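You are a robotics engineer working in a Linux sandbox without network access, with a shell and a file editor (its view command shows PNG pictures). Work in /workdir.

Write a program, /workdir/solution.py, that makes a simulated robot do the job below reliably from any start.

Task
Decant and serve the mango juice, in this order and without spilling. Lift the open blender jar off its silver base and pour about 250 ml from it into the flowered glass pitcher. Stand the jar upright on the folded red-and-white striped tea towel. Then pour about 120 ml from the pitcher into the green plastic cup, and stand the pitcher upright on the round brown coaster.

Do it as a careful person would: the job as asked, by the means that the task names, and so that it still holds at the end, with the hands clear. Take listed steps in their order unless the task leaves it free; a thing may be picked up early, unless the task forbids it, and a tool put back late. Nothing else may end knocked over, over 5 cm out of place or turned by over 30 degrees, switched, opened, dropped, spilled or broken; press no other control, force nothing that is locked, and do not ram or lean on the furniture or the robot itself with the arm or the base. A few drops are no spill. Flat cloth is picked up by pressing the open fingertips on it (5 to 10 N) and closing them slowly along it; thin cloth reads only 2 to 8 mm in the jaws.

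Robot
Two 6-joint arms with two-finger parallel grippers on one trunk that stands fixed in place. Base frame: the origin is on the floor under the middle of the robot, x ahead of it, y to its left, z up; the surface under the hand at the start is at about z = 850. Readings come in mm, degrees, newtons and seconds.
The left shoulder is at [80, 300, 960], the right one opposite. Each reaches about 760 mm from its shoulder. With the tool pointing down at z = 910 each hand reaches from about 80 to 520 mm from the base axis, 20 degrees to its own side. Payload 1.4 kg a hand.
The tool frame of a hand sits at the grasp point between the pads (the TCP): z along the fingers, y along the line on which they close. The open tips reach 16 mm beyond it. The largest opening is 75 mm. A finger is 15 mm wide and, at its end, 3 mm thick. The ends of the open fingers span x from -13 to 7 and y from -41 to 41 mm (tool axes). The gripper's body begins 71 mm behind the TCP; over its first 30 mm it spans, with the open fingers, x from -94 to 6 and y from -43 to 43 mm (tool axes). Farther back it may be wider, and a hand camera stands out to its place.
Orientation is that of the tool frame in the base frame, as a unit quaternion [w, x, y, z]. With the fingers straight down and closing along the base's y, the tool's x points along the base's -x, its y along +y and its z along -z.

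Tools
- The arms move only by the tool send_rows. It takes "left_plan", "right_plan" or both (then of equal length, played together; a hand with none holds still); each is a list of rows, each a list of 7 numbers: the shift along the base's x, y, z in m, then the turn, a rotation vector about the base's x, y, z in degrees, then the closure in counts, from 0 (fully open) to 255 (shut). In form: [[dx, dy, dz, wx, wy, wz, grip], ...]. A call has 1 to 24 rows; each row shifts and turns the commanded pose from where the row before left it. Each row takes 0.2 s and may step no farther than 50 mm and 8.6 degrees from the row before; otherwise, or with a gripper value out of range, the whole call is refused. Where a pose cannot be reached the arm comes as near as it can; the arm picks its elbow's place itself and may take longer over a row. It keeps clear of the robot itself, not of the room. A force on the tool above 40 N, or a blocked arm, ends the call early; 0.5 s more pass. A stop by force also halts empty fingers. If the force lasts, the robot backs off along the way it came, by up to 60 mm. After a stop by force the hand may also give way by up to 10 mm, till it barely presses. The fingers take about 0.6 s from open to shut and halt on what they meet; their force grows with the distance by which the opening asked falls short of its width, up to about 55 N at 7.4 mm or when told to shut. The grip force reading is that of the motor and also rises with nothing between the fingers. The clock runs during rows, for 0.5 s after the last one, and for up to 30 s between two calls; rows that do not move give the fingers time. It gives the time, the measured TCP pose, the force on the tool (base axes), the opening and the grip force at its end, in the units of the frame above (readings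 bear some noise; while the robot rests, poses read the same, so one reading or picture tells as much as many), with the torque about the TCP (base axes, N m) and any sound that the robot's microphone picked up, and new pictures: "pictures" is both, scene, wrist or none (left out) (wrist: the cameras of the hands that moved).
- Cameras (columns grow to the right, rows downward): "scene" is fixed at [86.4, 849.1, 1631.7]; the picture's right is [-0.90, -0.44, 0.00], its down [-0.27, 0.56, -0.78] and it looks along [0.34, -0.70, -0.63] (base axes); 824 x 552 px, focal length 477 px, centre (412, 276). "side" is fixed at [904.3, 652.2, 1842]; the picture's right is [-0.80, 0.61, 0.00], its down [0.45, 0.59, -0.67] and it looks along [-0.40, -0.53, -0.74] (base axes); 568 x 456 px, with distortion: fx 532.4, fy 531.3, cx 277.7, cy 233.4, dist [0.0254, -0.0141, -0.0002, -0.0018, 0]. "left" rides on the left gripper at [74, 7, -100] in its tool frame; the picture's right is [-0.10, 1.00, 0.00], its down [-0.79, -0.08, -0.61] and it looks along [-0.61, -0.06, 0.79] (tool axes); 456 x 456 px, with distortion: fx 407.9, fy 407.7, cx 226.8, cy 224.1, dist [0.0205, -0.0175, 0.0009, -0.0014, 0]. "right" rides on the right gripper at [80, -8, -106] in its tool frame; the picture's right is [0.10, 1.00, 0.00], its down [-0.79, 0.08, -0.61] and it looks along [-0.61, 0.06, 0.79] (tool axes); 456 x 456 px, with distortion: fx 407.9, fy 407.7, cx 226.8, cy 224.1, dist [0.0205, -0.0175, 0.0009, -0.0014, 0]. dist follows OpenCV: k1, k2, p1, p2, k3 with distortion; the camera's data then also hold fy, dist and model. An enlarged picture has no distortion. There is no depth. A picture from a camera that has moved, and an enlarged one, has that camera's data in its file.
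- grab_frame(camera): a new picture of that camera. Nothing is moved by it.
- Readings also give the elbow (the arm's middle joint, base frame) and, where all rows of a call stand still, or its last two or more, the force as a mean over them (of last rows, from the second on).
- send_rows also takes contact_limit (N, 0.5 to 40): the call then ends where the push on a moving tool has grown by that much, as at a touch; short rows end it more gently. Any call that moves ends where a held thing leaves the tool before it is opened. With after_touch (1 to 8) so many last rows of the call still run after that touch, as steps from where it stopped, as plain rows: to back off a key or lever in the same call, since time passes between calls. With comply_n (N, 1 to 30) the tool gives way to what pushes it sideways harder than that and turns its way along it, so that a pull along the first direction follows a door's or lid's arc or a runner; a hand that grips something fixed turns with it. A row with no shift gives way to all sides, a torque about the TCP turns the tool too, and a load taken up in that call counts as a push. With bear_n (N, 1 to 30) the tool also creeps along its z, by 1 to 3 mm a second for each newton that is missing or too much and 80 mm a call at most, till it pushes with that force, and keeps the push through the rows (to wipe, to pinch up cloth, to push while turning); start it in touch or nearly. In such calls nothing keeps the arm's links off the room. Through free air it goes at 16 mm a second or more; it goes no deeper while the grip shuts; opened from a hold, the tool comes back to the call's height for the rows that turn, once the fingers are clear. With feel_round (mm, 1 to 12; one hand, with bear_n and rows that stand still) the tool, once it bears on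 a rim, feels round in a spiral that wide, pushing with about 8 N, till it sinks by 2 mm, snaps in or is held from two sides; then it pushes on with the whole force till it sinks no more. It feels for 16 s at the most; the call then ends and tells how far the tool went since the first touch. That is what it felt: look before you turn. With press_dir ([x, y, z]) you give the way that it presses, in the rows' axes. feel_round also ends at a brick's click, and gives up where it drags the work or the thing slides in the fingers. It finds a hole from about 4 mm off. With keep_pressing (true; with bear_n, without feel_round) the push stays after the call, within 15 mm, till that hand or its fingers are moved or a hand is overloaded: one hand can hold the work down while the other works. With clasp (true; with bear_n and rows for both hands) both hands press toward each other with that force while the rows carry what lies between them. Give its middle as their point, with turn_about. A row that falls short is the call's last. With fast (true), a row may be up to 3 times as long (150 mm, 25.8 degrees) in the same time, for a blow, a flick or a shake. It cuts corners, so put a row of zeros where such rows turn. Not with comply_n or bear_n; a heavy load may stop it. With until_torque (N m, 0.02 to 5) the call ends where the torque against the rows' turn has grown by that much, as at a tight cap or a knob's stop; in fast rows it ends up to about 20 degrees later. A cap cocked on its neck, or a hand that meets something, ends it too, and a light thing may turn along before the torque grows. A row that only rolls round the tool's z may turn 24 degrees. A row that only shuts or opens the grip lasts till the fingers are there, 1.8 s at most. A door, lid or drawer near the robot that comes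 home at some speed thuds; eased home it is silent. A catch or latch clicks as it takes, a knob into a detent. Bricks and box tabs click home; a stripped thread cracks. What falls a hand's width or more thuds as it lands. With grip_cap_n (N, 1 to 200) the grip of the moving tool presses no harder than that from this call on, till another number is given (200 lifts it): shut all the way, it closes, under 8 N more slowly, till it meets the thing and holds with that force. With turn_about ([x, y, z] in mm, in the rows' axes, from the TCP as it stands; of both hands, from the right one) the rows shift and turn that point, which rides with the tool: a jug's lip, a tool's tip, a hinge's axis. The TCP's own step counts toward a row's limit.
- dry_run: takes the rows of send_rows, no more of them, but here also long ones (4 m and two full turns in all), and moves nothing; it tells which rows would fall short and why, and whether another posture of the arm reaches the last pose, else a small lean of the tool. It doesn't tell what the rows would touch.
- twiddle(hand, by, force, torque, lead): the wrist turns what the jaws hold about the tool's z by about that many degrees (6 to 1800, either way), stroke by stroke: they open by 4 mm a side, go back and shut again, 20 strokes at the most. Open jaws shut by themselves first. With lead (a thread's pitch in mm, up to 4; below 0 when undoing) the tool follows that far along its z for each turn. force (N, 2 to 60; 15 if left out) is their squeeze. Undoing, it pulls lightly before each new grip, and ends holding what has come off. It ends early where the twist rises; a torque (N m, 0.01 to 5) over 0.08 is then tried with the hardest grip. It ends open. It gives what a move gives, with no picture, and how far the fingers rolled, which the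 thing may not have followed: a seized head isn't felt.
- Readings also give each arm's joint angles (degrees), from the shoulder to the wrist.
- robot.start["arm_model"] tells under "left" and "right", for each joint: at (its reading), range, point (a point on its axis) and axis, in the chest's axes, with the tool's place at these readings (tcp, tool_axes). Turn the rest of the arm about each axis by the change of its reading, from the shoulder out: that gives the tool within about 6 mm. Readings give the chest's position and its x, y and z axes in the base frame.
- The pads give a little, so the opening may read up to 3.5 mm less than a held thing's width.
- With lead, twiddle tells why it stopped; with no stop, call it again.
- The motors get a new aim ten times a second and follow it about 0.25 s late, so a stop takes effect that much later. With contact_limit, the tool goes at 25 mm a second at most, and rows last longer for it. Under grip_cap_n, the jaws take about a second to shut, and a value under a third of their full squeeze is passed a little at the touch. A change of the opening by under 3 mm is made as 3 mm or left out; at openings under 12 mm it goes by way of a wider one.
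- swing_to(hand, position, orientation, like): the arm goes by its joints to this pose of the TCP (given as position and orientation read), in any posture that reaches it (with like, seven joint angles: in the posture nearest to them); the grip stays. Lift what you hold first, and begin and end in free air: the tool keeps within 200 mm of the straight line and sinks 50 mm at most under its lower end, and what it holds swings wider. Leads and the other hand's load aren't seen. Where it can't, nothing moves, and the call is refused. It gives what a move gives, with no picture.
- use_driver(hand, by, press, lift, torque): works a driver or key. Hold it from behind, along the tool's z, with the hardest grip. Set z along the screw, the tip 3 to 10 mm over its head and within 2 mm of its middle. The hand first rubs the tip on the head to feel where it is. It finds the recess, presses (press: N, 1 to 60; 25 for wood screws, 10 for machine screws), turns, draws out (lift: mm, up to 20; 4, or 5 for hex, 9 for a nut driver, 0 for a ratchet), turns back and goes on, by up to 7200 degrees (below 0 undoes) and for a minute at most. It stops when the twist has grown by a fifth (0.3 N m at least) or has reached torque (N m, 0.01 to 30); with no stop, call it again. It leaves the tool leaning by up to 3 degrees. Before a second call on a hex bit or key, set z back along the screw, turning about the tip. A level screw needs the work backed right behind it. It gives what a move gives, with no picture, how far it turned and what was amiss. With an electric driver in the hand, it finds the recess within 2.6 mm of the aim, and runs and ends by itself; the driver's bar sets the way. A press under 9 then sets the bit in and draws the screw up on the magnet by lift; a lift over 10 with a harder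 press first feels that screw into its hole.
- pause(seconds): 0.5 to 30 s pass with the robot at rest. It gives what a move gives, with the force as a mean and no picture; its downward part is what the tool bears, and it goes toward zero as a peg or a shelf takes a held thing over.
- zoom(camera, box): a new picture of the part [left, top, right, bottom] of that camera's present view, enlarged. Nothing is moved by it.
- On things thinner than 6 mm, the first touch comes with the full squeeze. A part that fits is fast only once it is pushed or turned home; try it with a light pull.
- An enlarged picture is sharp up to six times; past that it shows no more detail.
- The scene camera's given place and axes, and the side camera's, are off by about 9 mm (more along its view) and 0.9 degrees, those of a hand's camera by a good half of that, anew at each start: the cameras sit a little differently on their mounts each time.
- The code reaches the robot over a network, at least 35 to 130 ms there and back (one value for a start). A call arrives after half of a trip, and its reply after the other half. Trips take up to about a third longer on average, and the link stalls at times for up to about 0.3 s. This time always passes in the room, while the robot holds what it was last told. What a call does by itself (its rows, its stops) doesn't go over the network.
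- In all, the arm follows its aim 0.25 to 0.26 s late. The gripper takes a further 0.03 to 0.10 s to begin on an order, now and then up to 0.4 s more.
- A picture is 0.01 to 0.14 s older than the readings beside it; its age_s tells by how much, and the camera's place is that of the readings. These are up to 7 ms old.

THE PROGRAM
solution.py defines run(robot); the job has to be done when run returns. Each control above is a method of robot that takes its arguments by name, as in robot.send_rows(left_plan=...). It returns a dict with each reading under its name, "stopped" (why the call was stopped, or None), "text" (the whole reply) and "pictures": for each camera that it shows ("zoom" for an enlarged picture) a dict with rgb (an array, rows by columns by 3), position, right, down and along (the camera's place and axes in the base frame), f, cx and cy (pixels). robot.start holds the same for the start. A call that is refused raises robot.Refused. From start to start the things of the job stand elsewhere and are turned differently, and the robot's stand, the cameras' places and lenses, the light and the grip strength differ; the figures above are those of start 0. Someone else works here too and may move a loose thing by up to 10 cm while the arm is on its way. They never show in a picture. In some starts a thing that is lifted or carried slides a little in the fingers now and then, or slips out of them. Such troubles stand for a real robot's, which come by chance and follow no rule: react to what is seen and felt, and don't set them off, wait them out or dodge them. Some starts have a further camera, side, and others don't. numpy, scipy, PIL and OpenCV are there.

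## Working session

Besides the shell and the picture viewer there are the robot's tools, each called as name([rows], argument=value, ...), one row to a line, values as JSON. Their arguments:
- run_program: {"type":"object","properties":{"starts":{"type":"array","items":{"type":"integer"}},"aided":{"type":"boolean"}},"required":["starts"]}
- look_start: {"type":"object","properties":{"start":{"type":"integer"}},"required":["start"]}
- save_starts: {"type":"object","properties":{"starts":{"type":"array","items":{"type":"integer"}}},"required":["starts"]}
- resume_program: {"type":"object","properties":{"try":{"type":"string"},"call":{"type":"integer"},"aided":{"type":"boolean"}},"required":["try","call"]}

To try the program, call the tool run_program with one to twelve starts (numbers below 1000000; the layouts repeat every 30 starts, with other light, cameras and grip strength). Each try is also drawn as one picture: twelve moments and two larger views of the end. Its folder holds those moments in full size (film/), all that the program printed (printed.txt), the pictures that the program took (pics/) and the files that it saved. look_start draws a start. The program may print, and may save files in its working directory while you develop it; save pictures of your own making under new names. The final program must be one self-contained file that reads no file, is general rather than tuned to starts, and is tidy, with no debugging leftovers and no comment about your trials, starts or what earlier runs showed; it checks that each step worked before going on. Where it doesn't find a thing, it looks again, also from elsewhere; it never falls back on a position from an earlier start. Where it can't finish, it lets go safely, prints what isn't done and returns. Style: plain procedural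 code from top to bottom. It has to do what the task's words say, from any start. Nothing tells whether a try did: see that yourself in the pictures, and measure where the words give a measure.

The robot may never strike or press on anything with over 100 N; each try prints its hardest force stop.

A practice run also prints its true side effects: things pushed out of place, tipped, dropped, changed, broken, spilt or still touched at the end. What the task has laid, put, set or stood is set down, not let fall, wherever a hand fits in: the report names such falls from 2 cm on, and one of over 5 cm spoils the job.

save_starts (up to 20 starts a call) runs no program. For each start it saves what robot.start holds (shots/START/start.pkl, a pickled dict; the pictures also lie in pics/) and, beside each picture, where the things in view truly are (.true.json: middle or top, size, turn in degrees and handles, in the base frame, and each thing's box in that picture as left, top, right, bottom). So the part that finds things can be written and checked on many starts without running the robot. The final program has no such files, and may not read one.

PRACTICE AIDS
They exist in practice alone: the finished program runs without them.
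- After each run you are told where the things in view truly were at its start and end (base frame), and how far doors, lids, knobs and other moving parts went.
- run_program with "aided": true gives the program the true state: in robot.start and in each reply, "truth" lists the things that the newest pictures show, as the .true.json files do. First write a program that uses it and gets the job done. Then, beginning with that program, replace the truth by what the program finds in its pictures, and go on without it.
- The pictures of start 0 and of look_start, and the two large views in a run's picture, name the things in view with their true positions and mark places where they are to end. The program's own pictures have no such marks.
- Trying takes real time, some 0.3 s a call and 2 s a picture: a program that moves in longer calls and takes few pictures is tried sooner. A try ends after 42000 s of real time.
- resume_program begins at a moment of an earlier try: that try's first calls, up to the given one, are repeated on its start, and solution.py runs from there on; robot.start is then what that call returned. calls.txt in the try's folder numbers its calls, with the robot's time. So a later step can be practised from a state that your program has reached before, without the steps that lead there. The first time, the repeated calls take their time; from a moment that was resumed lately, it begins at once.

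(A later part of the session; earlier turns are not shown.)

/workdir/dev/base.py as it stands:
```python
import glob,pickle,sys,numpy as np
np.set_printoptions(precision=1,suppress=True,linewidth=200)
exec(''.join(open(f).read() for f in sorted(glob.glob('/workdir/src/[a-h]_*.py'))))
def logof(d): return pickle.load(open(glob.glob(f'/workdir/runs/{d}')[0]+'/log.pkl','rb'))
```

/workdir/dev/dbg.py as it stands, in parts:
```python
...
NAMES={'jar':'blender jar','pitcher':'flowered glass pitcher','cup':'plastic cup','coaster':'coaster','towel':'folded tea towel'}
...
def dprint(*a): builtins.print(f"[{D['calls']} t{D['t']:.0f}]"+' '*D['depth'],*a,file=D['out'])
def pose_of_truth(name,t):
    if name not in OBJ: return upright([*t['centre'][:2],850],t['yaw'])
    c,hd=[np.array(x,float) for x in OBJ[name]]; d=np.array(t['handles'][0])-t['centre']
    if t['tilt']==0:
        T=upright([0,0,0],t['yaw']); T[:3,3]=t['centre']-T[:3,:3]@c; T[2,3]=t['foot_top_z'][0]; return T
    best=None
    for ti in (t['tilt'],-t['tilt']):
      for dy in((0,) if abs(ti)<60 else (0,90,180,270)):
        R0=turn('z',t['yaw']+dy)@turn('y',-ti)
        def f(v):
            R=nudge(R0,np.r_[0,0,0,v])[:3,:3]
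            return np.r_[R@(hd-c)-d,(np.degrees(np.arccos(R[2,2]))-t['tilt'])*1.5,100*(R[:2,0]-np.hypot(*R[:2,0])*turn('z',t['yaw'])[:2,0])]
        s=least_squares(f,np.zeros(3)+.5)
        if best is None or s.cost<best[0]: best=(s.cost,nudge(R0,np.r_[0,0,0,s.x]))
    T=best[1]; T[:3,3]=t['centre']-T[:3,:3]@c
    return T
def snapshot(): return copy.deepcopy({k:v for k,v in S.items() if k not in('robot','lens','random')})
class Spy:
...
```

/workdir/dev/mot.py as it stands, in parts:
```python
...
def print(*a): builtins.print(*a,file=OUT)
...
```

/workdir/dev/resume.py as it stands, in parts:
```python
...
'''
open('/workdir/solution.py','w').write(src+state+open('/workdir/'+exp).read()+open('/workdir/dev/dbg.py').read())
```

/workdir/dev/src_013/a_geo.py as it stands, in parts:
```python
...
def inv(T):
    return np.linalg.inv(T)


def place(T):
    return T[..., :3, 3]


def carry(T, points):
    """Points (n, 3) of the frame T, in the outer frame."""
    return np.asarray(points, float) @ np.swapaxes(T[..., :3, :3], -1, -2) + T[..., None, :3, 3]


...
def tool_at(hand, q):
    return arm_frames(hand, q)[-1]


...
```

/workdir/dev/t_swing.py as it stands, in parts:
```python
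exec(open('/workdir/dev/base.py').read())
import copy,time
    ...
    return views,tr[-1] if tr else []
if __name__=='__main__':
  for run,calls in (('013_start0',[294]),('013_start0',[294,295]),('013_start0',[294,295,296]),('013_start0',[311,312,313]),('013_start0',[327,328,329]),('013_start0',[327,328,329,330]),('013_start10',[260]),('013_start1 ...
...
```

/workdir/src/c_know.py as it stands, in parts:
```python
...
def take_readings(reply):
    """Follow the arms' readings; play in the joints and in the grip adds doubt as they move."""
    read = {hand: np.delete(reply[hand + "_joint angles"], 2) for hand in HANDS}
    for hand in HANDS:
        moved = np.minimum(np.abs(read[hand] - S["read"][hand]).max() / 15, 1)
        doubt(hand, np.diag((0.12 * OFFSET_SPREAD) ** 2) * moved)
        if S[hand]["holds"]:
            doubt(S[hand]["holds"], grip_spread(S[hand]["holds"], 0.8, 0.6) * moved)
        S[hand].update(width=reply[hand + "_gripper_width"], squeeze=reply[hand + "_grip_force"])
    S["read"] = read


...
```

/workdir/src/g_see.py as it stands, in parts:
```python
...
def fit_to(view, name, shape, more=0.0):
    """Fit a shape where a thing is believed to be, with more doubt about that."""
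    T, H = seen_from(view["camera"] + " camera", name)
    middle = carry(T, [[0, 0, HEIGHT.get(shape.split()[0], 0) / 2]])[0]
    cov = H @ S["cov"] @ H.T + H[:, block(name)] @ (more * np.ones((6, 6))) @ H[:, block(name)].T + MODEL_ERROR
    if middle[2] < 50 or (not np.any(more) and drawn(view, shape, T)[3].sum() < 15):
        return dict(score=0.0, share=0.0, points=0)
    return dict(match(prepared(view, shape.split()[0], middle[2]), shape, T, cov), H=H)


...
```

```bash
cd /workdir && cat > dev/inhand.py <<'E'
exec(open('/workdir/dev/base.py').read())
from scipy.optimize import least_squares
src=open('/workdir/dev/dbg.py').read(); exec(src[src.index('NAMES='):src.index("D={")]); exec(src[src.index('def pose_of_truth'):src.index('def snapshot')])
def inhand(run,a,b):
    L=logof(run)['log']; last=None
    for e in L:
        if e['m']=='zoom': last=e['S']; continue
        if not a<=e['call']<=b: continue
        for h in e['held']:
            name=e['arms'][h]['holds']; t=[t for t in e['reply'].get('truth',[]) if t['name']==NAMES[name]]
            if not t or 'grasp' not in last[h]: continue
            tool=tool_at(h,np.delete(e['reply'][h+'_joint angles'],2)+e['off'][h]); g=last[h]['grasp']
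            M=inv(tool)@pose_of_truth(name,t[0]); 
            def eul(M): return Rotation.from_matrix((M@g)[:3,:3]).as_euler('YZX',degrees=True)
            print(run,e['call'],name,e['stack'][-5],'w',e['reply'][h+'_gripper_width'],'g',e['reply'][h+'_grip_force'],'true YZX',eul(M),'rod',carry(M,place(g)[None])[0],'believed',eul(e['held'][h]),carry(e['held'][h],place(g)[None])[0],'tilt',t[0]['tilt'])
if __name__=='__main__': inhand(sys.argv[1],int(sys.argv[2]),int(sys.argv[3]))
E
python3 dev/inhand.py 013_start0 288 440 | awk 'NR<12||NR%4==0' | cut -c12-200; python3 dev/inhand.py 013_start10 257 275| cut -c12-200;  python3 dev/inhand.py 013_start3 248 330| awk 'NR<8||NR%4==0' | cut -c12-200
```

```text
288 pitcher grip_and_lift w 15.1 g 54.7 true YZX [ 0.9 -4.  -1.7] rod [ 5.1 -0.6  3.4] believed [ 0.   0.1 -1.3] [-0.7 -3.4 -0.7] tilt 2
289 pitcher grip_and_lift w 15.1 g 55.1 true YZX [ 1.  -3.9 -1.5] rod [ 5.3 -2.5  3.4] believed [ 0.   0.1 -1.3] [-0.7 -3.4 -0.7] tilt 3
293 pitcher grip_and_lift w 13.7 g 55.4 true YZX [37.8 -1.  66.2] rod [14.3 -6.6 -1.5] believed [ 0.5 -3.8 -0.2] [ 0.5 -2.3  0.9] tilt 40
297 pitcher approach w 13.7 g 54.8 true YZX [36.5 -2.9 66.4] rod [11.4 -6.1 -3.9] believed [ 0.5 -3.8 -0.2] [ 0.5 -2.3  0.9] tilt 35
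299 pitcher approach w 13.7 g 54.8 true YZX [40.5 -1.3 70.6] rod [11.9 -7.5 -4.1] believed [ 0.5 -3.8 -0.2] [ 0.5 -2.3  0.9] tilt 40
300 pitcher move_to_look w 13.7 g 54.8 true YZX [40.3 -0.8 70.4] rod [13.2 -7.4 -3.9] believed [ 0.5 -3.8 -0.2] [ 0.5 -2.3  0.9] tilt 40
301 pitcher move_to_look w 13.7 g 54.6 true YZX [40.3 -0.8 70.4] rod [13.2 -7.4 -3.9] believed [ 0.5 -3.8 -0.2] [ 0.5 -2.3  0.9] tilt 40
306 pitcher travel w 13.7 g 55.0 true YZX [40.5 -2.  70.4] rod [12.6 -7.  -4. ] believed [ 0.5 -3.8 -0.2] [ 0.5 -2.3  0.9] tilt 40
307 pitcher travel w 13.7 g 55.2 true YZX [40.4 -1.4 70.3] rod [12.9 -7.3 -4.2] believed [ 0.5 -3.8 -0.2] [ 0.5 -2.3  0.9] tilt 40
308 pitcher approach w 13.7 g 54.5 true YZX [40.4 -2.3 70.5] rod [12.4 -6.3 -3.6] believed [ 0.5 -3.8 -0.2] [ 0.5 -2.3  0.9] tilt 40
309 pitcher move_to_look w 13.7 g 54.8 true YZX [40.3 -2.1 70.7] rod [12.6 -6.2 -3.9] believed [ 0.5 -3.8 -0.2] [ 0.5 -2.3  0.9] tilt 40
310 pitcher move_to_look w 13.7 g 55.0 true YZX [40.5 -1.2 70.6] rod [12.9 -6.2 -4.3] believed [ 0.5 -3.8 -0.2] [ 0.5 -2.3  0.9] tilt 40
318 pitcher pour w 13.7 g 55.2 true YZX [40.  -0.5 60.5] rod [10.7 -3.2 -1.9] believed [ 0.5 -3.8 -0.2] [ 0.5 -2.3  0.8] tilt 55
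326 pitcher pour w 13.7 g 55.0 true YZX [27.3 -2.4 33.3] rod [12.1 -1.   5.5] believed [ 0.5 -3.8 -0.2] [ 0.5 -2.3  0.8] tilt 68
334 pitcher tilt_to w 13.7 g 54.7 true YZX [21.7 -1.4 18.1] rod [12.   1.3  8.8] believed [ 0.5 -3.8 -0.2] [ 0.5 -2.3  0.8] tilt 64
345 pitcher serve w 13.7 g 54.6 true YZX [21.2 -1.2 18.9] rod [10.7 -1.7  9.4] believed [ 0.5 -3.8 -0.2] [ 0.5 -2.3  0.8] tilt 88
356 pitcher tilt_to w 13.7 g 55.0 true YZX [21.2 -1.6 18.7] rod [10.8 -2.4  9.7] believed [ 0.5 -3.8 -0.2] [ 0.5 -2.3  0.8] tilt 90
367 pitcher tilt_to w 13.7 g 54.8 true YZX [20.8 -1.4 17.7] rod [11.8  0.8 10. ] believed [20.6 -1.1 16.2] [10.7 -6.9 10.9] tilt 85
371 pitcher serve w 13.7 g 55.0 true YZX [20.7 -1.  17.5] rod [11.9  2.6  9.9] believed [20.6 -1.1 16.2] [10.7 -6.9 10.9] tilt 66
382 pitcher tilt_to w 13.7 g 55.3 true YZX [19.1 -1.1 18.4] rod [ 7.  -6.1  9.8] believed [19.8 -2.  18.8] [15.  -6.3  2.3] tilt 66
393 pitcher serve w 13.7 g 55.2 true YZX [21.2  0.1 18.5] rod [11.1 -8.1  9.9] believed [20.6 -1.5 18.4] [10.9 -6.7  5.1] tilt 96
404 pitcher tilt_to w 13.7 g 55.2 true YZX [19.6 -1.8 17.8] rod [ 8.4 -3.  10.9] believed [20.7 -1.4 17.9] [10.7 -6.8  6.4] tilt 17
412 pitcher approach w 13.7 g 55.3 true YZX [21.9 -3.  20.1] rod [14.1 -7.5 11.1] believed [21.1 -2.  17.2] [10.6 -6.8  7.2] tilt 10
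420 pitcher stand w 13.7 g 55.1 true YZX [21.7 -3.  20.1] rod [11.8 -5.5 13.7] believed [22.5 -2.2 20.4] [ 9.1 -7.3 13.3] tilt 10
432 pitcher stand w 13.7 g 54.9 true YZX [21.7 -3.6 20.1] rod [ 9.8 -8.1 10.6] believed [22.4 -2.9 20.2] [ 9.2 -6.6 10. ] tilt 10
 257 pitcher grip_and_lift w 17.6 g 52.0 true YZX [ 2.1 -3.6 -0.2] rod [4.2 9.8 4.9] believed [-0.1 -3.1  0.4] [ 0.7  3.7 -1.3] tilt 3
 258 pitcher grip_and_lift w 17.6 g 52.0 true YZX [ 4.7 -2.7  0.3] rod [ 6.1 10.4  4.6] believed [-0.1 -3.1  0.4] [ 0.7  3.7 -1.3] tilt 5
 259 pitcher grip_and_lift w 18.2 g 52.1 true YZX [ 15.9   1.9 -15.9] rod [14.5 12.7 14. ] believed [-0.1 -3.1  0.4] [ 0.7  3.7 -1.3] tilt 16
 265 pitcher grip_and_lift w 13.6 g 52.1 true YZX [ 33.8  -4.  -78.7] rod [10.9 13.   8.7] believed [-0.1 -3.1  0.4] [ 0.7  3.7 -1.3] tilt 40
 269 pitcher travel w 13.6 g 52.0 true YZX [ 33.9  -4.9 -80.1] rod [ 7.2 13.4  9.9] believed [-0.1 -3.1  0.4] [ 0.7  3.7 -1.3] tilt 40
 270 pitcher tilt_to w 13.6 g 52.2 true YZX [ 36.   -6.5 -74.9] rod [15.5 11.6  8.4] believed [-0.1 -3.1  0.4] [ 0.7  3.7 -1.3] tilt 49
 271 pitcher tilt_to w 13.6 g 52.0 true YZX [ 20.2  -1.3 -20.1] rod [19.2  2.9 22.7] believed [-0.1 -3.1  0.4] [ 0.7  3.7 -1.3] tilt 73
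 272 pitcher tilt_to w 13.6 g 51.9 true YZX [ 16.7  -1.1 -12.3] rod [17.4  1.7 24.9] believed [-0.1 -3.1  0.4] [ 0.7  3.7 -1.3] tilt 91
 273 pitcher tilt_to w 13.6 g 52.0 true YZX [ 14.6  -0.6 -11. ] rod [15.6  1.2 25.7] believed [-0.1 -3.1  0.4] [ 0.7  3.7 -1.3] tilt 116
 274 pitcher run w 13.6 g 52.2 true YZX [ 13.7  -0.4 -10.5] rod [15.5  1.1 25.3] believed [-0.1 -3.1  0.4] [ 0.7  3.7 -1.3] tilt 116
248 pitcher grip_and_lift w 17.5 g 53.7 true YZX [ 0.3 -3.5 -2.5] rod [ 3.   9.2 -4.9] believed [ 0.1 -2.4  0.1] [-0.9  3.4  0.4] tilt 1
249 pitcher grip_and_lift w 17.5 g 54.3 true YZX [ 3.3 -2.2 -1.3] rod [ 4.1  8.7 -6.5] believed [ 0.1 -2.4  0.1] [-0.9  3.4  0.4] tilt 3
250 pitcher grip_and_lift w 17.5 g 53.8 true YZX [ 6.2  6.3 -0.6] rod [ 0.7 13.2 -6.1] believed [ 0.1 -2.4  0.1] [-0.9  3.4  0.4] tilt 8
254 pitcher grip_and_lift w 17.5 g 54.1 true YZX [ 7.5  6.1 -0.8] rod [ 0.6 12.9 -6. ] believed [ 6.8  6.  -0.8] [ 1.2  7.2 -3.5] tilt 8
256 pitcher approach w 17.5 g 54.2 true YZX [ 6.   5.6 -0.5] rod [-2.  13.1 -5.8] believed [ 6.7  5.3 -0.1] [-1.9  7.  -2.5] tilt 5
257 pitcher move_to_look w 17.5 g 53.5 true YZX [ 5.9  5.6 -0.5] rod [-2.3 13.1 -5.7] believed [ 6.7  5.3 -0.1] [-1.9  7.  -2.5] tilt 5
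258 pitcher move_to_look w 17.5 g 54.0 true YZX [ 5.5  6.3 -0.5] rod [-2.4 12.8 -5.9] believed [ 6.7  5.3 -0.1] [-1.9  7.  -2.5] tilt 5
263 pitcher tilt_to w 16.2 g 54.2 true YZX [ 6.7 -0.1 -2.4] rod [ 1.2 12.  -6.1] believed [ 6.6  5.2 -0.1] [-2.3  6.9 -2.5] tilt 42
271 pitcher tilt_to w 16.0 g 53.9 true YZX [ 9.7 -1.9 -2.2] rod [ 5.6  7.4 -3.9] believed [ 7.6 -0.5 -0.8] [-3.5  4.3 -1.2] tilt 66
279 pitcher tilt_to w 16.0 g 54.6 true YZX [ 9.3 -1.7 -2.2] rod [ 6.4  1.6 -3. ] believed [ 8.6 -2.1 -1.6] [1.1 4.5 0.2] tilt 91
290 pitcher tilt_to w 16.0 g 54.2 true YZX [ 8.  -1.3 -1.9] rod [ 6.   1.8 -4.9] believed [ 8.4 -2.2 -1. ] [-0.5  4.3 -1.6] tilt 87
294 pitcher serve w 16.0 g 53.8 true YZX [ 8.9 -1.3 -2. ] rod [ 4.2  4.3 -6.8] believed [ 8.4 -2.2 -1. ] [-0.5  4.3 -1.6] tilt 68
307 pitcher approach w 15.8 g 54.3 true YZX [ 5.8  5.3 -2.1] rod [-4.1 11.2 -7.7] believed [ 6.7  4.6 -0.6] [-3.9  5.9 -0.6] tilt 5
317 pitcher stand w 15.8 g 54.3 true YZX [ 5.5  4.3 -2.4] rod [-3.5  8.6 -8.8] believed [ 6.8  4.4 -1.3] [-4.5  6.  -1. ] tilt 1
329 pitcher stand w 15.7 g 54.1 true YZX [ 8.3  3.9 -2.9] rod [-5.1  8.6 -9.5] believed [ 6.6  4.6 -1. ] [-4.2  6.5 -0.6] tilt 0
```

```bash
cd /workdir && ls -la src dev && wc -l src/*.py && cat src/a_geo.py src/b_shapes.py
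```

```text
dev:
total 236
drwxr-xr-x  3 agent agent 4096 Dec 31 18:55 .
drwxr-xr-x 10 agent agent 4096 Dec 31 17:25 ..
-rw-r--r--  1 agent agent 1717 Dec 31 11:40 armerr.py
-rw-r--r--  1 agent agent 1099 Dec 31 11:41 armerr2.py
-rw-r--r--  1 agent agent  271 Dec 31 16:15 base.py
-rw-r--r--  1 agent agent 2408 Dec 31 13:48 calib.py
-rw-r--r--  1 agent agent 1154 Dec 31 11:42 col.py
-rw-r--r--  1 agent agent 5423 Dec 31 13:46 dbg.py
-rw-r--r--  1 agent agent 1302 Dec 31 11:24 ds.py
-rw-r--r--  1 agent agent 1067 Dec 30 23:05 e1.py
-rw-r--r--  1 agent agent 2108 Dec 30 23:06 e2.py
-rw-r--r--  1 agent agent 1099 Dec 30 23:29 e3.py
-rw-r--r--  1 agent agent 1270 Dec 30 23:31 e4.py
-rw-r--r--  1 agent agent 1959 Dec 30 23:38 e5.py
-rw-r--r--  1 agent agent 1789 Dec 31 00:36 e6.py
-rw-r--r--  1 agent agent 1834 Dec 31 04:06 e7.py
-rw-r--r--  1 agent agent  329 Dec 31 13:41 ed.py
-rw-r--r--  1 agent agent 8914 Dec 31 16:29 exp_head.py
-rw-r--r--  1 agent agent 3217 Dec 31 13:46 fake.py
-rw-r--r--  1 agent agent 1225 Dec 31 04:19 fing.py
-rw-r--r--  1 agent agent  962 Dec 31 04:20 fing2.py
-rw-r--r--  1 agent agent 2889 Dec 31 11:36 fingfit.py
-rw-r--r--  1 agent agent 2262 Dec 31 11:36 fit.py
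-rw-r--r--  1 agent agent 1622 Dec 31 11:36 fitall.py
-rw-r--r--  1 agent agent  948 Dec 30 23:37 fric.py
-rw-r--r--  1 agent agent 1181 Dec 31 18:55 inhand.py
-rw-r--r--  1 agent agent  429 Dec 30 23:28 jl.py
-rw-r--r--  1 agent agent 2956 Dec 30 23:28 kin.py
-rw-r--r--  1 agent agent  182 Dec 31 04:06 lay.py
-rw-r--r--  1 agent agent  456 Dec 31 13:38 levs.py
-rw-r--r--  1 agent agent  754 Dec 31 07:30 lg.py
-rw-r--r--  1 agent agent 6330 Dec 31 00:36 mot.py
-rw-r--r--  1 agent agent  868 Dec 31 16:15 mv.py
-rw-r--r--  1 agent agent 1259 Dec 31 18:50 pulses.py
-rw-r--r--  1 agent agent  729 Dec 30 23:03 reach1.py
-rw-r--r--  1 agent agent  793 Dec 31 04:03 reach2.py
-rw-r--r--  1 agent agent 2296 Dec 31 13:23 replay.py
-rw-r--r--  1 agent agent 1500 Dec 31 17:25 resume.py
-rw-r--r--  1 agent agent 3467 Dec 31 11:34 shape.py
-rw-r--r--  1 agent agent 1333 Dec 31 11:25 side.py
drwxr-xr-x  2 agent agent 4096 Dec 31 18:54 src_013
-rw-r--r--  1 agent agent 2485 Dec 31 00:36 st.py
-rw-r--r--  1 agent agent  522 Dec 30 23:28 stiff.py
-rw-r--r--  1 agent agent 1387 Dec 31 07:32 stub.py
-rw-r--r--  1 agent agent  439 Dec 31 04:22 stub2.py
-rw-r--r--  1 agent agent  939 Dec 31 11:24 t_edge.py
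-rw-r--r--  1 agent agent 1192 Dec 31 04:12 t_geo.py
-rw-r--r--  1 agent agent 1863 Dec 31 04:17 t_plan.py
-rw-r--r--  1 agent agent 1662 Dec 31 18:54 t_swing.py
-rw-r--r--  1 agent agent 3187 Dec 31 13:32 track.py
-rw-r--r--  1 agent agent  706 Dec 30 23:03 truth.py
-rw-r--r--  1 agent agent 1445 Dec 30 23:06 vis.py
-rw-r--r--  1 agent agent 1659 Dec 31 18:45 x_grip.py
-rw-r--r--  1 agent agent 1662 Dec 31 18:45 x_tmp.py
-rwxr-xr-x  1 agent agent  137 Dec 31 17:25 xv.sh

src:
total 116
drwxr-xr-x  2 agent agent  4096 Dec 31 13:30 .
drwxr-xr-x 10 agent agent  4096 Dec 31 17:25 ..
-rw-r--r--  1 agent agent  7587 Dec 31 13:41 a_geo.py
-rw-r--r--  1 agent agent  5445 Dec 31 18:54 b_shapes.py
-rw-r--r--  1 agent agent  4981 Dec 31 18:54 c_know.py
-rw-r--r--  1 agent agent  4822 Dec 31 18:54 d_move.py
-rw-r--r--  1 agent agent 12457 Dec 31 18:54 e_plan.py
-rw-r--r--  1 agent agent  5810 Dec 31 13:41 f_view.py
-rw-r--r--  1 agent agent 23057 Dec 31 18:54 g_see.py
-rw-r--r--  1 agent agent  2996 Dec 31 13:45 g_tell.py
-rw-r--r--  1 agent agent 21030 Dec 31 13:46 h_task.py
  208 src/a_geo.py
  128 src/b_shapes.py
  131 src/c_know.py
  121 src/d_move.py
  273 src/e_plan.py
  121 src/f_view.py
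  458 src/g_see.py
   54 src/g_tell.py
  501 src/h_task.py
 1995 total
"""Decant juice from the blender jar into the pitcher, then serve a cup of it.

Lengths are in mm, angles in degrees, forces in N and volumes in ml.  Poses are 4 x 4
matrices; most functions take whole arrays of them.  A thing's frame has its origin under
the middle of its foot, z along its axis and x toward its handle.
"""
import cv2
import numpy as np
from scipy.spatial import cKDTree
from scipy.spatial.transform import Rotation

JAR_POUR = 250.0
CUP_POUR = 120.0
COUNTER = 850.0
HANDS = {"left": 1.0, "right": -1.0}
OTHER = {"left": "right", "right": "left"}
UP = np.array([0.0, 0.0, 1.0])

S = {}      # what the program knows and has commanded; filled by run()


class GiveUp(Exception):
    """A step cannot be done safely."""


class Stopped(GiveUp):
    """An arm has met something."""


class Slipped(GiveUp):
    """A vessel has left the jaws."""


# ---------------------------------------------------------------- poses

def shift(x=0.0, y=0.0, z=0.0):
    xyz = np.stack(np.broadcast_arrays(x, y, z), -1)
    T = np.tile(np.eye(4), xyz.shape[:-1] + (1, 1))
    T[..., :3, 3] = xyz
    return T


def turn(axis, angle):
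    a = np.radians(angle)
    i, j = ("xyz".index(axis) + 1) % 3, ("xyz".index(axis) + 2) % 3
    T = np.tile(np.eye(4), np.shape(a) + (1, 1))
    T[..., i, i] = T[..., j, j] = np.cos(a)
    T[..., j, i], T[..., i, j] = np.sin(a), -np.sin(a)
    return T


def inv(T):
    return np.linalg.inv(T)


def place(T):
    return T[..., :3, 3]


def carry(T, points):
    """Points (n, 3) of the frame T, in the outer frame."""
    return np.asarray(points, float) @ np.swapaxes(T[..., :3, :3], -1, -2) + T[..., None, :3, 3]


def nudge(T, d):
    """T shifted by d[:3] and turned about its own origin by the rotation vector d[3:]."""
    d = np.asarray(d, float)
    R = Rotation.from_rotvec(np.radians(d[..., 3:]).reshape(-1, 3)).as_matrix()
    out = shift(*np.moveaxis(place(T) + d[..., :3], -1, 0))
    out[..., :3, :3] = R.reshape(d.shape[:-1] + (3, 3)) @ T[..., :3, :3]
    return out


def between(A, B):
    """The d for which nudge(A, d) is B."""
    R = B[..., :3, :3] @ np.swapaxes(A[..., :3, :3], -1, -2)
    w = Rotation.from_matrix(R.reshape(-1, 3, 3)).as_rotvec().reshape(R.shape[:-1])
    return np.concatenate([place(B) - place(A), np.degrees(w)], -1)


def blend(A, B, n=12):
    return nudge(A, np.linspace(0, 1, n)[:, None] * between(A, B))


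def size(v):
    return np.linalg.norm(v, axis=-1)


def unit(v):
    return v / np.maximum(size(v), 1e-9)[..., None]


def yaw_of(T):
    return np.degrees(np.arctan2(T[..., 1, 0], T[..., 0, 0]))


def tilt_of(T):
    return np.degrees(np.arccos(np.clip(T[..., 2, 2], -1, 1)))


def upright(point, yaw):
    return shift(*np.moveaxis(np.asarray(point, float), -1, 0)) @ turn("z", yaw)


def ring(r, z, n=12):
    a = np.arange(n) * 2 * np.pi / n
    return np.stack([r * np.cos(a), r * np.sin(a), np.full(n, float(z))], -1)


def together(*balls):
    """Several sets of balls (centres, radii) as one."""
    return tuple(np.concatenate(part) for part in zip(*balls))


def grid(*values):
    return [v.ravel() for v in np.meshgrid(*values, indexing="ij")]


def pointing(yaw, pitch):
    """The tool with its fingers toward yaw and pitch below level, its camera underneath."""
    return turn("z", yaw) @ turn("y", 90.0 + np.asarray(pitch))


# ---------------------------------------------------------------- the arms

ARM_ROOT = np.array([60.0, 300.0, 960.0])
SHOULDER, UPPER_ARM, FOREARM, WRIST = 20.0, 264.0, 252.3, 74.0
WRIST_IN_TOOL = np.array([-43.7, 0.0, -166.4])
ELBOW_STRAIGHT = 13.76
JOINT_LOW = np.array([-148, -88, -90, -88, 2, -118.0])
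JOINT_HIGH = np.array([173, 118, 175, 88, 178, 118.0])
STIFFNESS = np.radians([80, 80, 80, 10, 10, 10.0]) * 1000      # N mm per degree
FRICTION = np.array([0.12, 0.4, 0.5, 0.42, 0.3, 0.3])          # degrees of lag
FRICTION_PER_SAG = np.array([0, 0.09, 0.07, 0.025, 0.025, 0.015])
NO_LOAD = np.zeros(4)       # a load is (weight * its place in the tool frame, weight)

# Balls (x, y, z, radius) round the hand in the tool frame: fingers, body, wrist and camera.
HAND_BALLS = np.array([
    [-5, 0, -4, 30], [-18, 30, -52, 36], [-18, -30, -52, 36], [-22, 0, -86, 46],
    [-66, 0, -86, 46], [-44, 0, -128, 38], [-44, 0, -166, 44], [12, 0, -130, 14],
    [45, 0, -120, 14], [78, 0, -110, 22.0]])


def joints_for(hand, T):
    """Joint angles for a tool pose; beyond reach, the elbow's angle falls under straight."""
    s = HANDS[hand]
    x, y, z = T[..., :3, 0], T[..., :3, 1], T[..., :3, 2]
    d = carry(T, WRIST_IN_TOOL[None])[..., 0, :] - ARM_ROOT * [1, s, 1]
    swing = np.arctan2(d[..., 1], d[..., 0])
    out = np.stack([np.cos(swing), np.sin(swing), 0 * swing], -1)
    pitch = np.arctan2((z * out).sum(-1), z[..., 2])
    pitch = np.where(pitch < -1.0, pitch + 2 * np.pi, pitch)
    r = np.hypot(d[..., 0], d[..., 1]) - SHOULDER - WRIST * np.sin(pitch)
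    h = d[..., 2] - WRIST * np.cos(pitch)
    c = (r * r + h * h - UPPER_ARM ** 2 - FOREARM ** 2) / (2 * UPPER_ARM * FOREARM)
    elbow = np.arccos(np.clip(c, -1, 1)) - np.maximum(c - 1, 0)
    q2 = np.arctan2(r, h) - np.arctan2(FOREARM * np.sin(elbow), UPPER_ARM + FOREARM * np.cos(elbow))
    q3 = elbow + np.radians(ELBOW_STRAIGHT)
    q5 = np.pi / 2 + s * np.arcsin(np.clip((z * np.cross(UP, out)).sum(-1), -1, 1))
    under = out * np.cos(pitch)[..., None] - UP * np.sin(pitch)[..., None]
    q6 = s * np.arctan2((under * y).sum(-1), (under * x).sum(-1))
    return np.degrees(np.stack([-s * swing, q2, q3, pitch - q2 - q3, q5, q6], -1))


def arm_frames(hand, q):
    """The frames of the six joints and of the tool."""
    s = HANDS[hand]
    root = shift(*(ARM_ROOT * [1, s, 1])) @ turn("z", -s * q[..., 0])
    shoulder = root @ shift(SHOULDER) @ turn("y", q[..., 1])
    elbow = shoulder @ shift(z=UPPER_ARM) @ turn("y", q[..., 2] - ELBOW_STRAIGHT)
    pitch = elbow @ shift(z=FOREARM) @ turn("y", q[..., 3] + ELBOW_STRAIGHT)
    yaw = pitch @ shift(z=WRIST) @ turn("x", -s * (q[..., 4] - 90))
    roll = yaw @ turn("z", -s * q[..., 5])
    return root, shoulder, elbow, pitch, yaw, roll, roll @ shift(*-WRIST_IN_TOOL)


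def tool_at(hand, q):
    return arm_frames(hand, q)[-1]


def sag(hand, q, load):
    """How far each joint must be commanded beyond its aim to bear a load."""
    s = HANDS[hand]
    *frames, tool = arm_frames(hand, q)
    moment = (tool[..., :3, :] @ load[..., None])[..., 0]
    torques = [sign * (F[..., :3, axis] * np.cross(moment - load[..., 3:] * place(F), UP)).sum(-1)
               for F, axis, sign in zip(frames, (2, 1, 1, 1, 0, 2), (-s, 1, 1, 1, -s, -s))]
    return np.stack(torques, -1) / STIFFNESS


def joint_room(hand, q, load=NO_LOAD):
    """Degrees left to the joint limits with this load, or the reach left in steps of 1.5 mm."""
    q = q - S["pose"][hand]
    both = np.stack([q, q + sag(hand, q, load)]) if load[3] else q[None]
    bend = q[..., 2] - ELBOW_STRAIGHT
    reach = np.where(bend > 0, bend ** 2 / 51, bend / 0.44)
    return np.minimum(np.minimum(both - JOINT_LOW, JOINT_HIGH - both).min((0, -1)), reach / 1.5)


def arm_balls(hand, q):
    """Centres and radii of balls that cover the hand and the arm."""
    _, shoulder, elbow, pitch, _, _, tool = arm_frames(hand, q)
    along = np.array([0.25, 0.5, 0.75, 1.0])[:, None] * UP
    centres = [carry(tool, HAND_BALLS[:, :3]), carry(pitch, [[0, 0, 37], [-58, 0, 68]]),
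               carry(elbow, along * FOREARM), carry(shoulder, along * UPPER_ARM)]
    return np.concatenate(centres, -2), np.r_[HAND_BALLS[:, 3], 42, 42, 46, 36, 34, 42, 42, 42, 42, 50]


# ---------------------------------------------------------------- the things

# Upright cones (x, bottom z, top z, bottom radius, top radius) that cover each thing.
BULK = {
    "jar": [(0, 0, 232, 53, 64), (82, 55, 232, 16, 16), (104, 55, 232, 15, 15)],
    "pitcher": [(0, 0, 165, 70, 42), (0, 165, 216, 42, 49), (-48, 195, 216, 8, 12),
                (66, 180, 207, 14, 14), (91, 100, 200, 11, 11)],
    "cup": [(0, 0, 100, 29, 38)],
    "glass": [(0, 0, 125, 35, 35)],
    "blender": [(0, 0, 112, 110, 110), (0, 112, 165, 98, 62)],
    "towel": [(0, 0, 17, 100, 100)],
    "coaster": [(0, 0, 6, 50, 50)],
}
HEIGHT = {name: max(cone[2] for cone in cones) for name, cones in BULK.items()}
# Balls (z, radius) that stand for a thing where it hides another.
SCREEN = {
    "jar": [(35, 54), (85, 56), (135, 56), (185, 58)],
    "pitcher": [(35, 66), (95, 55), (160, 42)],
    "cup": [(28, 30), (50, 31), (72, 33)],
    "blender": [(50, 85), (90, 85), (115, 75)],
}
JAR_SEAT = 150.0        # the jar's foot above the foot of the blender

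# The inside of each vessel as (radius, z), the tip of its spout, and its weight and centre.
INSIDE = {
    "jar": [(50, 33), (52, 74), (56, 167), (59.5, 232)],
    "pitcher": [(56, 5), (62, 10), (64, 18), (64.5, 28), (63, 40), (53, 92), (43.5, 137), (39.3, 167),
                (40, 187), (45, 205), (48, 214)],
    "cup": [(26, 3), (35, 100)],
}
LIP = {"jar": np.array([-66.0, 0, 232]), "pitcher": np.array([-59.0, 0, 216])}
EMPTY = {"jar": (6.7, [12, 0, 78]), "pitcher": (8.2, [8, 0, 95])}
JUICE_WEIGHT = 0.0103

# Where the lip is held while tilting: (tilt, distance back from the mouth, height over it).
POUR_PATH = {
    "jar": np.array([(0, 110, 170), (30, 70, 145), (50, 30, 98), (60, 10, 70), (70, 4, 48),
                     (80, 4, 33), (95, 4, 26)]),
    "pitcher": np.array([(0, 60, 260), (30, 50, 235), (50, 30, 180), (70, 8, 92), (80, 4, 48),
                         (88, 4, 32), (105, 4, 30)]),
}


def skin(name):
    """Points on the outside of a thing."""
    rings = [ring(r0 + (r1 - r0) * t, z0 + (z1 - z0) * t, 10 if r0 > 20 else 2) + [x, 0, 0]
             for x, z0, z1, r0, r1 in BULK[name] for t in np.linspace(0, 1, 2 + (z1 - z0) // 80)]
    return np.concatenate(rings)


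def inner_radius(name, z):
    r, zs = np.array(INSIDE[name], float).T
    return np.interp(z, zs, r, left=0)


def volume_under(name, level):
    z = np.linspace(INSIDE[name][0][1], max(level, INSIDE[name][0][1]), 60)
    return np.pi * np.mean(inner_radius(name, z) ** 2) * (z[-1] - z[0]) / 1000


def level_of(name, volume):
    z = np.linspace(INSIDE[name][0][1], HEIGHT[name], 60)
    return np.interp(volume, [volume_under(name, level) for level in z], z)


def cells(name, tilt):
    """Millilitre by millilitre, the inside of a tilted vessel from its lowest place up."""
    x, z = grid(np.arange(-69, 70, 2.0), np.arange(1, HEIGHT[name], 2.0))
    ml = 2 * np.sqrt(np.maximum(inner_radius(name, z) ** 2 - x * x, 0)) * 4 / 1000
    height = x * np.sin(np.radians(tilt)) + z * np.cos(np.radians(tilt))
    order = np.argsort(np.where(ml > 0, height, np.inf))[:np.count_nonzero(ml)]
    return np.stack([x, 0 * x, z], -1)[order], height[order], ml[order]


def kept_at(name, tilt):
    """What a vessel can still hold at this tilt."""
    _, height, ml = cells(name, tilt)
    r, z = np.array(INSIDE[name][1:], float).T
    brink = (z * np.cos(np.radians(tilt)) - r * np.sin(np.radians(tilt)))[z > 150].max()
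    return ml[height < brink].sum()


def tilt_keeping(name, volume):
    tilts = np.arange(100, 30, -2.0)
    return np.interp(volume, [kept_at(name, t) for t in tilts], tilts)


def load_of(name, grasp, tilt=0.0):
    """The load on a tool that holds the vessel at the pose grasp of the vessel's frame."""
    weight, centre = EMPTY[name]
    points, _, ml = cells(name, tilt)
    juice = JUICE_WEIGHT * ml * (np.cumsum(ml) <= S["juice"][name])
    return inv(grasp) @ np.r_[weight * np.array(centre) + juice @ points, weight + juice.sum()]


def handle_grasps(name):
    """Tool poses across the handle, from either side: the jaws close toward the vessel."""
    if name == "jar":
        side, pitch, z = grid([-90, 90], [-20, -15, -11, -8, -4, 0, 5], [108, 134])
        return shift(101 + 0.04 * z, 0, z) @ turn("y", 2.3) @ pointing(side, pitch) @ shift(z=8)
    side, pitch = grid([-90, 90], [0, 5, 10, 15, 20])
    z = np.interp(pitch, [0, 10, 20], [126, 120, 108])      # the finger stays under the handle's arch
    return shift(85 + 0.06 * z, 0, z) @ turn("y", 3) @ pointing(side, pitch) @ shift(z=18)


def rim_grasps():
    """Tool poses that pinch the pitcher's rim lengthwise, away from its spout and handle."""
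    spot, side, pitch = grid([-130, -110, -90, -70, -50, 50, 70, 90, 110, 130], [-1, 1], [20, 30, 40])
    lean = turn("z", spot) @ shift(40, 8 * side, 204) @ turn("y", 10)
    return lean @ pointing(90 * side, pitch)


def pouring(name, mouth, yaw, tilt):
    """The pose of a vessel at this tilt on its way to pour into the given mouth."""
    tilts, back, height = POUR_PATH[name].T
    lip = shift(np.interp(tilt, tilts, back), 0, np.interp(tilt, tilts, height))
    return upright(mouth, yaw) @ lip @ turn("y", -np.asarray(tilt)) @ shift(*-LIP[name])


def top_of(name):
    return place(located(name)) + HEIGHT[name] * UP


def foot_height(name):
    """The height of a vessel's lowest point."""
    return carry(located(name), ring(55, 0))[:, 2].min()
```

```bash
cd /workdir && cat src/c_know.py src/d_move.py
```

```text
# ---------------------------------------------------------------- what is known, and how well
#
# One Kalman filter holds the poses of the things and of the cameras, and the offsets of the
# joints from their readings.  A hand's camera and a held vessel hang on that hand.

OFFSET_SPREAD = np.array([0.8, 1.5, 1.7, 2.5, 1.5, 2.4])


def spread(mm, degrees):
    """The covariance of a pose with these standard deviations."""
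    return np.diag(np.r_[np.broadcast_to(mm, 3), np.broadcast_to(degrees, 3)] ** 2.0)


def standing_spread(mm, yaw):
    return spread([mm, mm, 0.5], [0.15, 0.15, yaw])


def grip_spread(name, mm, degrees):
    """The covariance of a held vessel that shifts and turns about the grasp point."""
    T = S["pose"][name]
    A = between(T, nudge(np.eye(4), 0.01 * np.eye(6)) @ T).T / 0.01
    return A @ spread(mm, degrees) @ A.T


def block(name):
    k = 6 * S["order"].index(name)
    return slice(k, k + 6)


def believe(name, value, cov, parent=None):
    """Start a pose, or an arm's offsets, afresh."""
    if name not in S["order"]:
        S["order"].append(name)
        S["cov"] = np.pad(S["cov"], (0, 6))
    S["pose"][name], S["parent"][name] = value, parent
    S["cov"][block(name)] = S["cov"][:, block(name)] = 0
    doubt(name, cov)


def doubt(name, cov):
    S["cov"][block(name), block(name)] += cov


def posture(hand):
    """The true angles of an arm's joints."""
    return S["read"][hand] + S["pose"][hand]


def located(name, dx=None):
    """The pose of a tool, camera or thing, optionally for a change dx of the filter's state."""
    if name is None:
        return np.eye(4)
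    d = np.zeros(6) if dx is None else dx[..., block(name)]
    if name in HANDS:
        return tool_at(name, posture(name) + d)
    return located(S["parent"][name], dx) @ nudge(S["pose"][name], d)


def seen_from(frame, name):
    """A pose in another frame, and its derivative by the filter's state."""
    dx = np.eye(len(S["cov"])) * 0.01
    T = inv(located(frame)) @ located(name)
    return T, between(T, inv(located(frame, dx)) @ located(name, dx)).T / 0.01


def hang(name, parent):
    """Let a thing move with a hand from now on, or with none."""
    T, H = seen_from(parent, name)
    F = np.eye(len(S["cov"]))
    F[block(name)] = H
    S["cov"], S["pose"][name], S["parent"][name] = F @ S["cov"] @ F.T, T, parent


def correct(H, residual, noise):
    """Take in the measurement H dx = residual, which has the covariance noise."""
    P = S["cov"]
    gain = np.linalg.solve(H @ P @ H.T + noise, H @ P).T
    P = P - gain @ H @ P
    S["cov"], dx = (P + P.T) / 2, gain @ residual
    for name in S["order"]:
        if name in HANDS:
            S["pose"][name] = S["pose"][name] + dx[block(name)]
            S[name]["aim"] = S[name]["aim"] + dx[block(name)]
        else:
            S["pose"][name] = nudge(S["pose"][name], dx[block(name)])


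def camera_pose(picture):
    T = shift(*picture["position"])
    axes = np.array([picture["right"], picture["down"], picture["along"]], float).T
    T[:3, :3] = Rotation.from_matrix(axes).as_matrix()
    return T


def reading(reply, hand):
    w, x, y, z = reply[hand + "_orientation"]
    T = shift(*reply[hand + "_position"])
    T[:3, :3] = Rotation.from_quat([x, y, z, w]).as_matrix()
    return T


def take_readings(reply):
    """Follow the arms' readings; play in the joints and in the grip adds doubt as they move."""
    read = {hand: np.delete(reply[hand + "_joint angles"], 2) for hand in HANDS}
    for hand in HANDS:
        moved = np.minimum(np.abs(read[hand] - S["read"][hand]).max() / 15, 1)
        doubt(hand, np.diag((0.12 * OFFSET_SPREAD) ** 2) * moved)
        if S[hand]["holds"]:
            doubt(S[hand]["holds"], grip_spread(S[hand]["holds"], 0.8, 0.6) * moved)
        S[hand].update(width=reply[hand + "_gripper_width"], squeeze=reply[hand + "_grip_force"])
    S["read"] = read


def begin(robot):
    start = robot.start
    S.clear()
    S.update(robot=robot, random=np.random.default_rng(1), pose={}, parent={}, order=[], cov=np.zeros((0, 0)),
             found=[], lens={}, done=0, clutter=UNSURVEYED, juice={"jar": 325.0, "pitcher": 0.0, "cup": 0.0},
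             read={hand: np.delete(start[hand + "_joint angles"], 2) for hand in HANDS})
    for hand in HANDS:
        S[hand] = dict(aim=S["read"][hand], command=reading(start, hand), trim=np.zeros(6), lag=np.zeros(6),
                       load=NO_LOAD, holds=None, gripped=0.0, opening=75.0, width=75.0, options={})
        believe(hand, np.zeros(6), np.diag(OFFSET_SPREAD ** 2))
    for camera, picture in start["pictures"].items():
        S["lens"][camera] = dict(picture, size=np.array(picture["rgb"].shape[1::-1]), white=white_of(picture["rgb"]))
        if camera in HANDS:
            believe(camera + " camera", inv(reading(start, camera)) @ camera_pose(picture), spread(4.5, 0.35), camera)
        else:
            believe(camera + " camera", camera_pose(picture), spread(8.0, 0.7))


# ---------------------------------------------------------------- moving a soft arm

def rows_for(hand, postures, loads):
    """Rows that command the postures, each beyond its aim by the sag and the friction."""
    arm, rows = S[hand], []
    grip = int(round(255 * (1 - arm["opening"] / 75)))
    for q, load in zip(postures, loads):
        arm["lag"] = np.clip(arm["lag"] + 8 * (q - arm["aim"]), -1, 1)
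        bend = sag(hand, q, load)
        lead = (FRICTION + FRICTION_PER_SAG * np.abs(bend)) * arm["lag"]
        command = tool_at(hand, np.clip(q - S["pose"][hand] + bend + lead + arm["trim"], JOINT_LOW, JOINT_HIGH))
        step = between(arm["command"], command)
        parts = int(max(size(step[:3]) / 49, size(step[3:]) / 8.5)) + 1
        rows += [[*map(float, step / parts * [0.001, 0.001, 0.001, 1, 1, 1]), grip]] * parts
        arm.update(aim=q, load=load, command=command)
    return rows


def play(hand, postures, loads):
    """Command the postures; gives why the arm stopped, if it did."""
    arm, rows = S[hand], rows_for(hand, postures, loads)
    for k in range(0, len(rows), 24):
        reply = S["robot"].send_rows(**{hand + "_plan": rows[k:k + 24]}, **arm["options"])
        arm["options"] = {}
        take_readings(reply)
        if reply["stopped"]:
            arm.update(aim=posture(hand), command=reading(reply, hand))
            return reply["stopped"]
    return None


def bear_again(hand, postures):
    """A stop among these postures has taken away the lead for the sag: give it back bit by bit."""
    arm, load = S[hand], S[hand]["load"]
    q = postures[np.argmin(size(postures - posture(hand) - sag(hand, posture(hand), load)))]
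    for _ in range(3):
        relax(hand)
        arm.update(aim=q, command=tool_at(hand, q - S["pose"][hand]))
        if not any(play(hand, [q] * 3, [share * load] * 3) for share in (0.25, 0.5, 0.75, 1)):
            break
    relax(hand)
    rows_for(hand, [arm["aim"]], [load])


def send(hand, postures, loads):
    """Command the postures, and check that the arm went on and that it still holds its vessel."""
    arm = S[hand]
    stopped = play(hand, postures, loads)
    if arm["holds"] and not stopped and arm["squeeze"] < 10:        # the jaws have given way: shut them again
        stopped = play(hand, [arm["aim"]] * 4, [arm["load"]] * 4)
    if arm["holds"] and arm["width"] < 0.4 * arm["gripped"]:
        raise Slipped(f"the {arm['holds']} slipped out of the {hand} hand")
    if stopped:
        if arm["holds"]:
            bear_again(hand, postures)
        raise Stopped(f"the {hand} arm was {stopped}")


def follow(hand, path, pace=1.0, load=None, rows=2):
    """Ease along a path of postures, while the load changes to the given one."""
    arm = S[hand]
    path = np.vstack([arm["aim"], path])
    tools = tool_at(hand, path)
    steps = between(tools[:-1], tools[1:])
    lengths = [size(steps[:, :3]) / 22, size(steps[:, 3:]) / 4, abs(np.diff(path, axis=0)).max(-1) / 5]
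    way = np.r_[0, np.cumsum(np.max(lengths, 0) / pace + 1e-6)]
    calls = int(way[-1] / 22) + 1
    rows = max(int(way[-1] / calls) + 2, rows)
    t = np.linspace(0, 1, rows + 1)[1:]
    first, last = arm["load"], arm["load"] if load is None else load
    for k in range(calls):
        share = (k + t - 0.4 * np.sin(2 * np.pi * t) / (2 * np.pi)) / calls
        postures = np.stack([np.interp(share * way[-1], way, joint) for joint in path.T], -1)
        send(hand, postures, first + share[:, None] * (last - first))


def aimed(hand):
    return tool_at(hand, S[hand]["aim"])


def slide(hand, tools, **how):
    """Move the tool through the given poses on straight lines."""
    corners = np.concatenate([aimed(hand)[None], tools.reshape(-1, 4, 4)])
    line = np.concatenate([blend(A, B, 7)[1:] for A, B in zip(corners, corners[1:])])
    follow(hand, joints_for(hand, line), **how)


def go(hand, path):
    follow(hand, path, 0.9 if S[hand]["holds"] else 1.4)


def travel(hand, T):
    """Take the tool to the pose T, round whatever is in the way."""
    go(hand, route(hand, joints_for(hand, T)))


def settle(hand, mm=1.5):
    """Trim the command until the arm is where it aims."""
    arm = S[hand]
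    for _ in range(3):
        off = between(located(hand), aimed(hand))
        if size(off[:3]) < mm and size(off[3:]) < 0.4 * mm:
            return
        arm["trim"] = np.clip(arm["trim"] + 0.7 * (arm["aim"] - posture(hand)), -6, 6)
        follow(hand, arm["aim"])


def relax(hand):
    """Aim at where the arm is, so that it pushes no more than its load needs."""
    S[hand].update(aim=posture(hand), trim=np.zeros(6), lag=np.zeros(6))


def set_jaws(hand, opening):
    S[hand]["opening"] = opening
    follow(hand, S[hand]["aim"], rows=5)


def wait(seconds):
    take_readings(S["robot"].pause(seconds=seconds))
```

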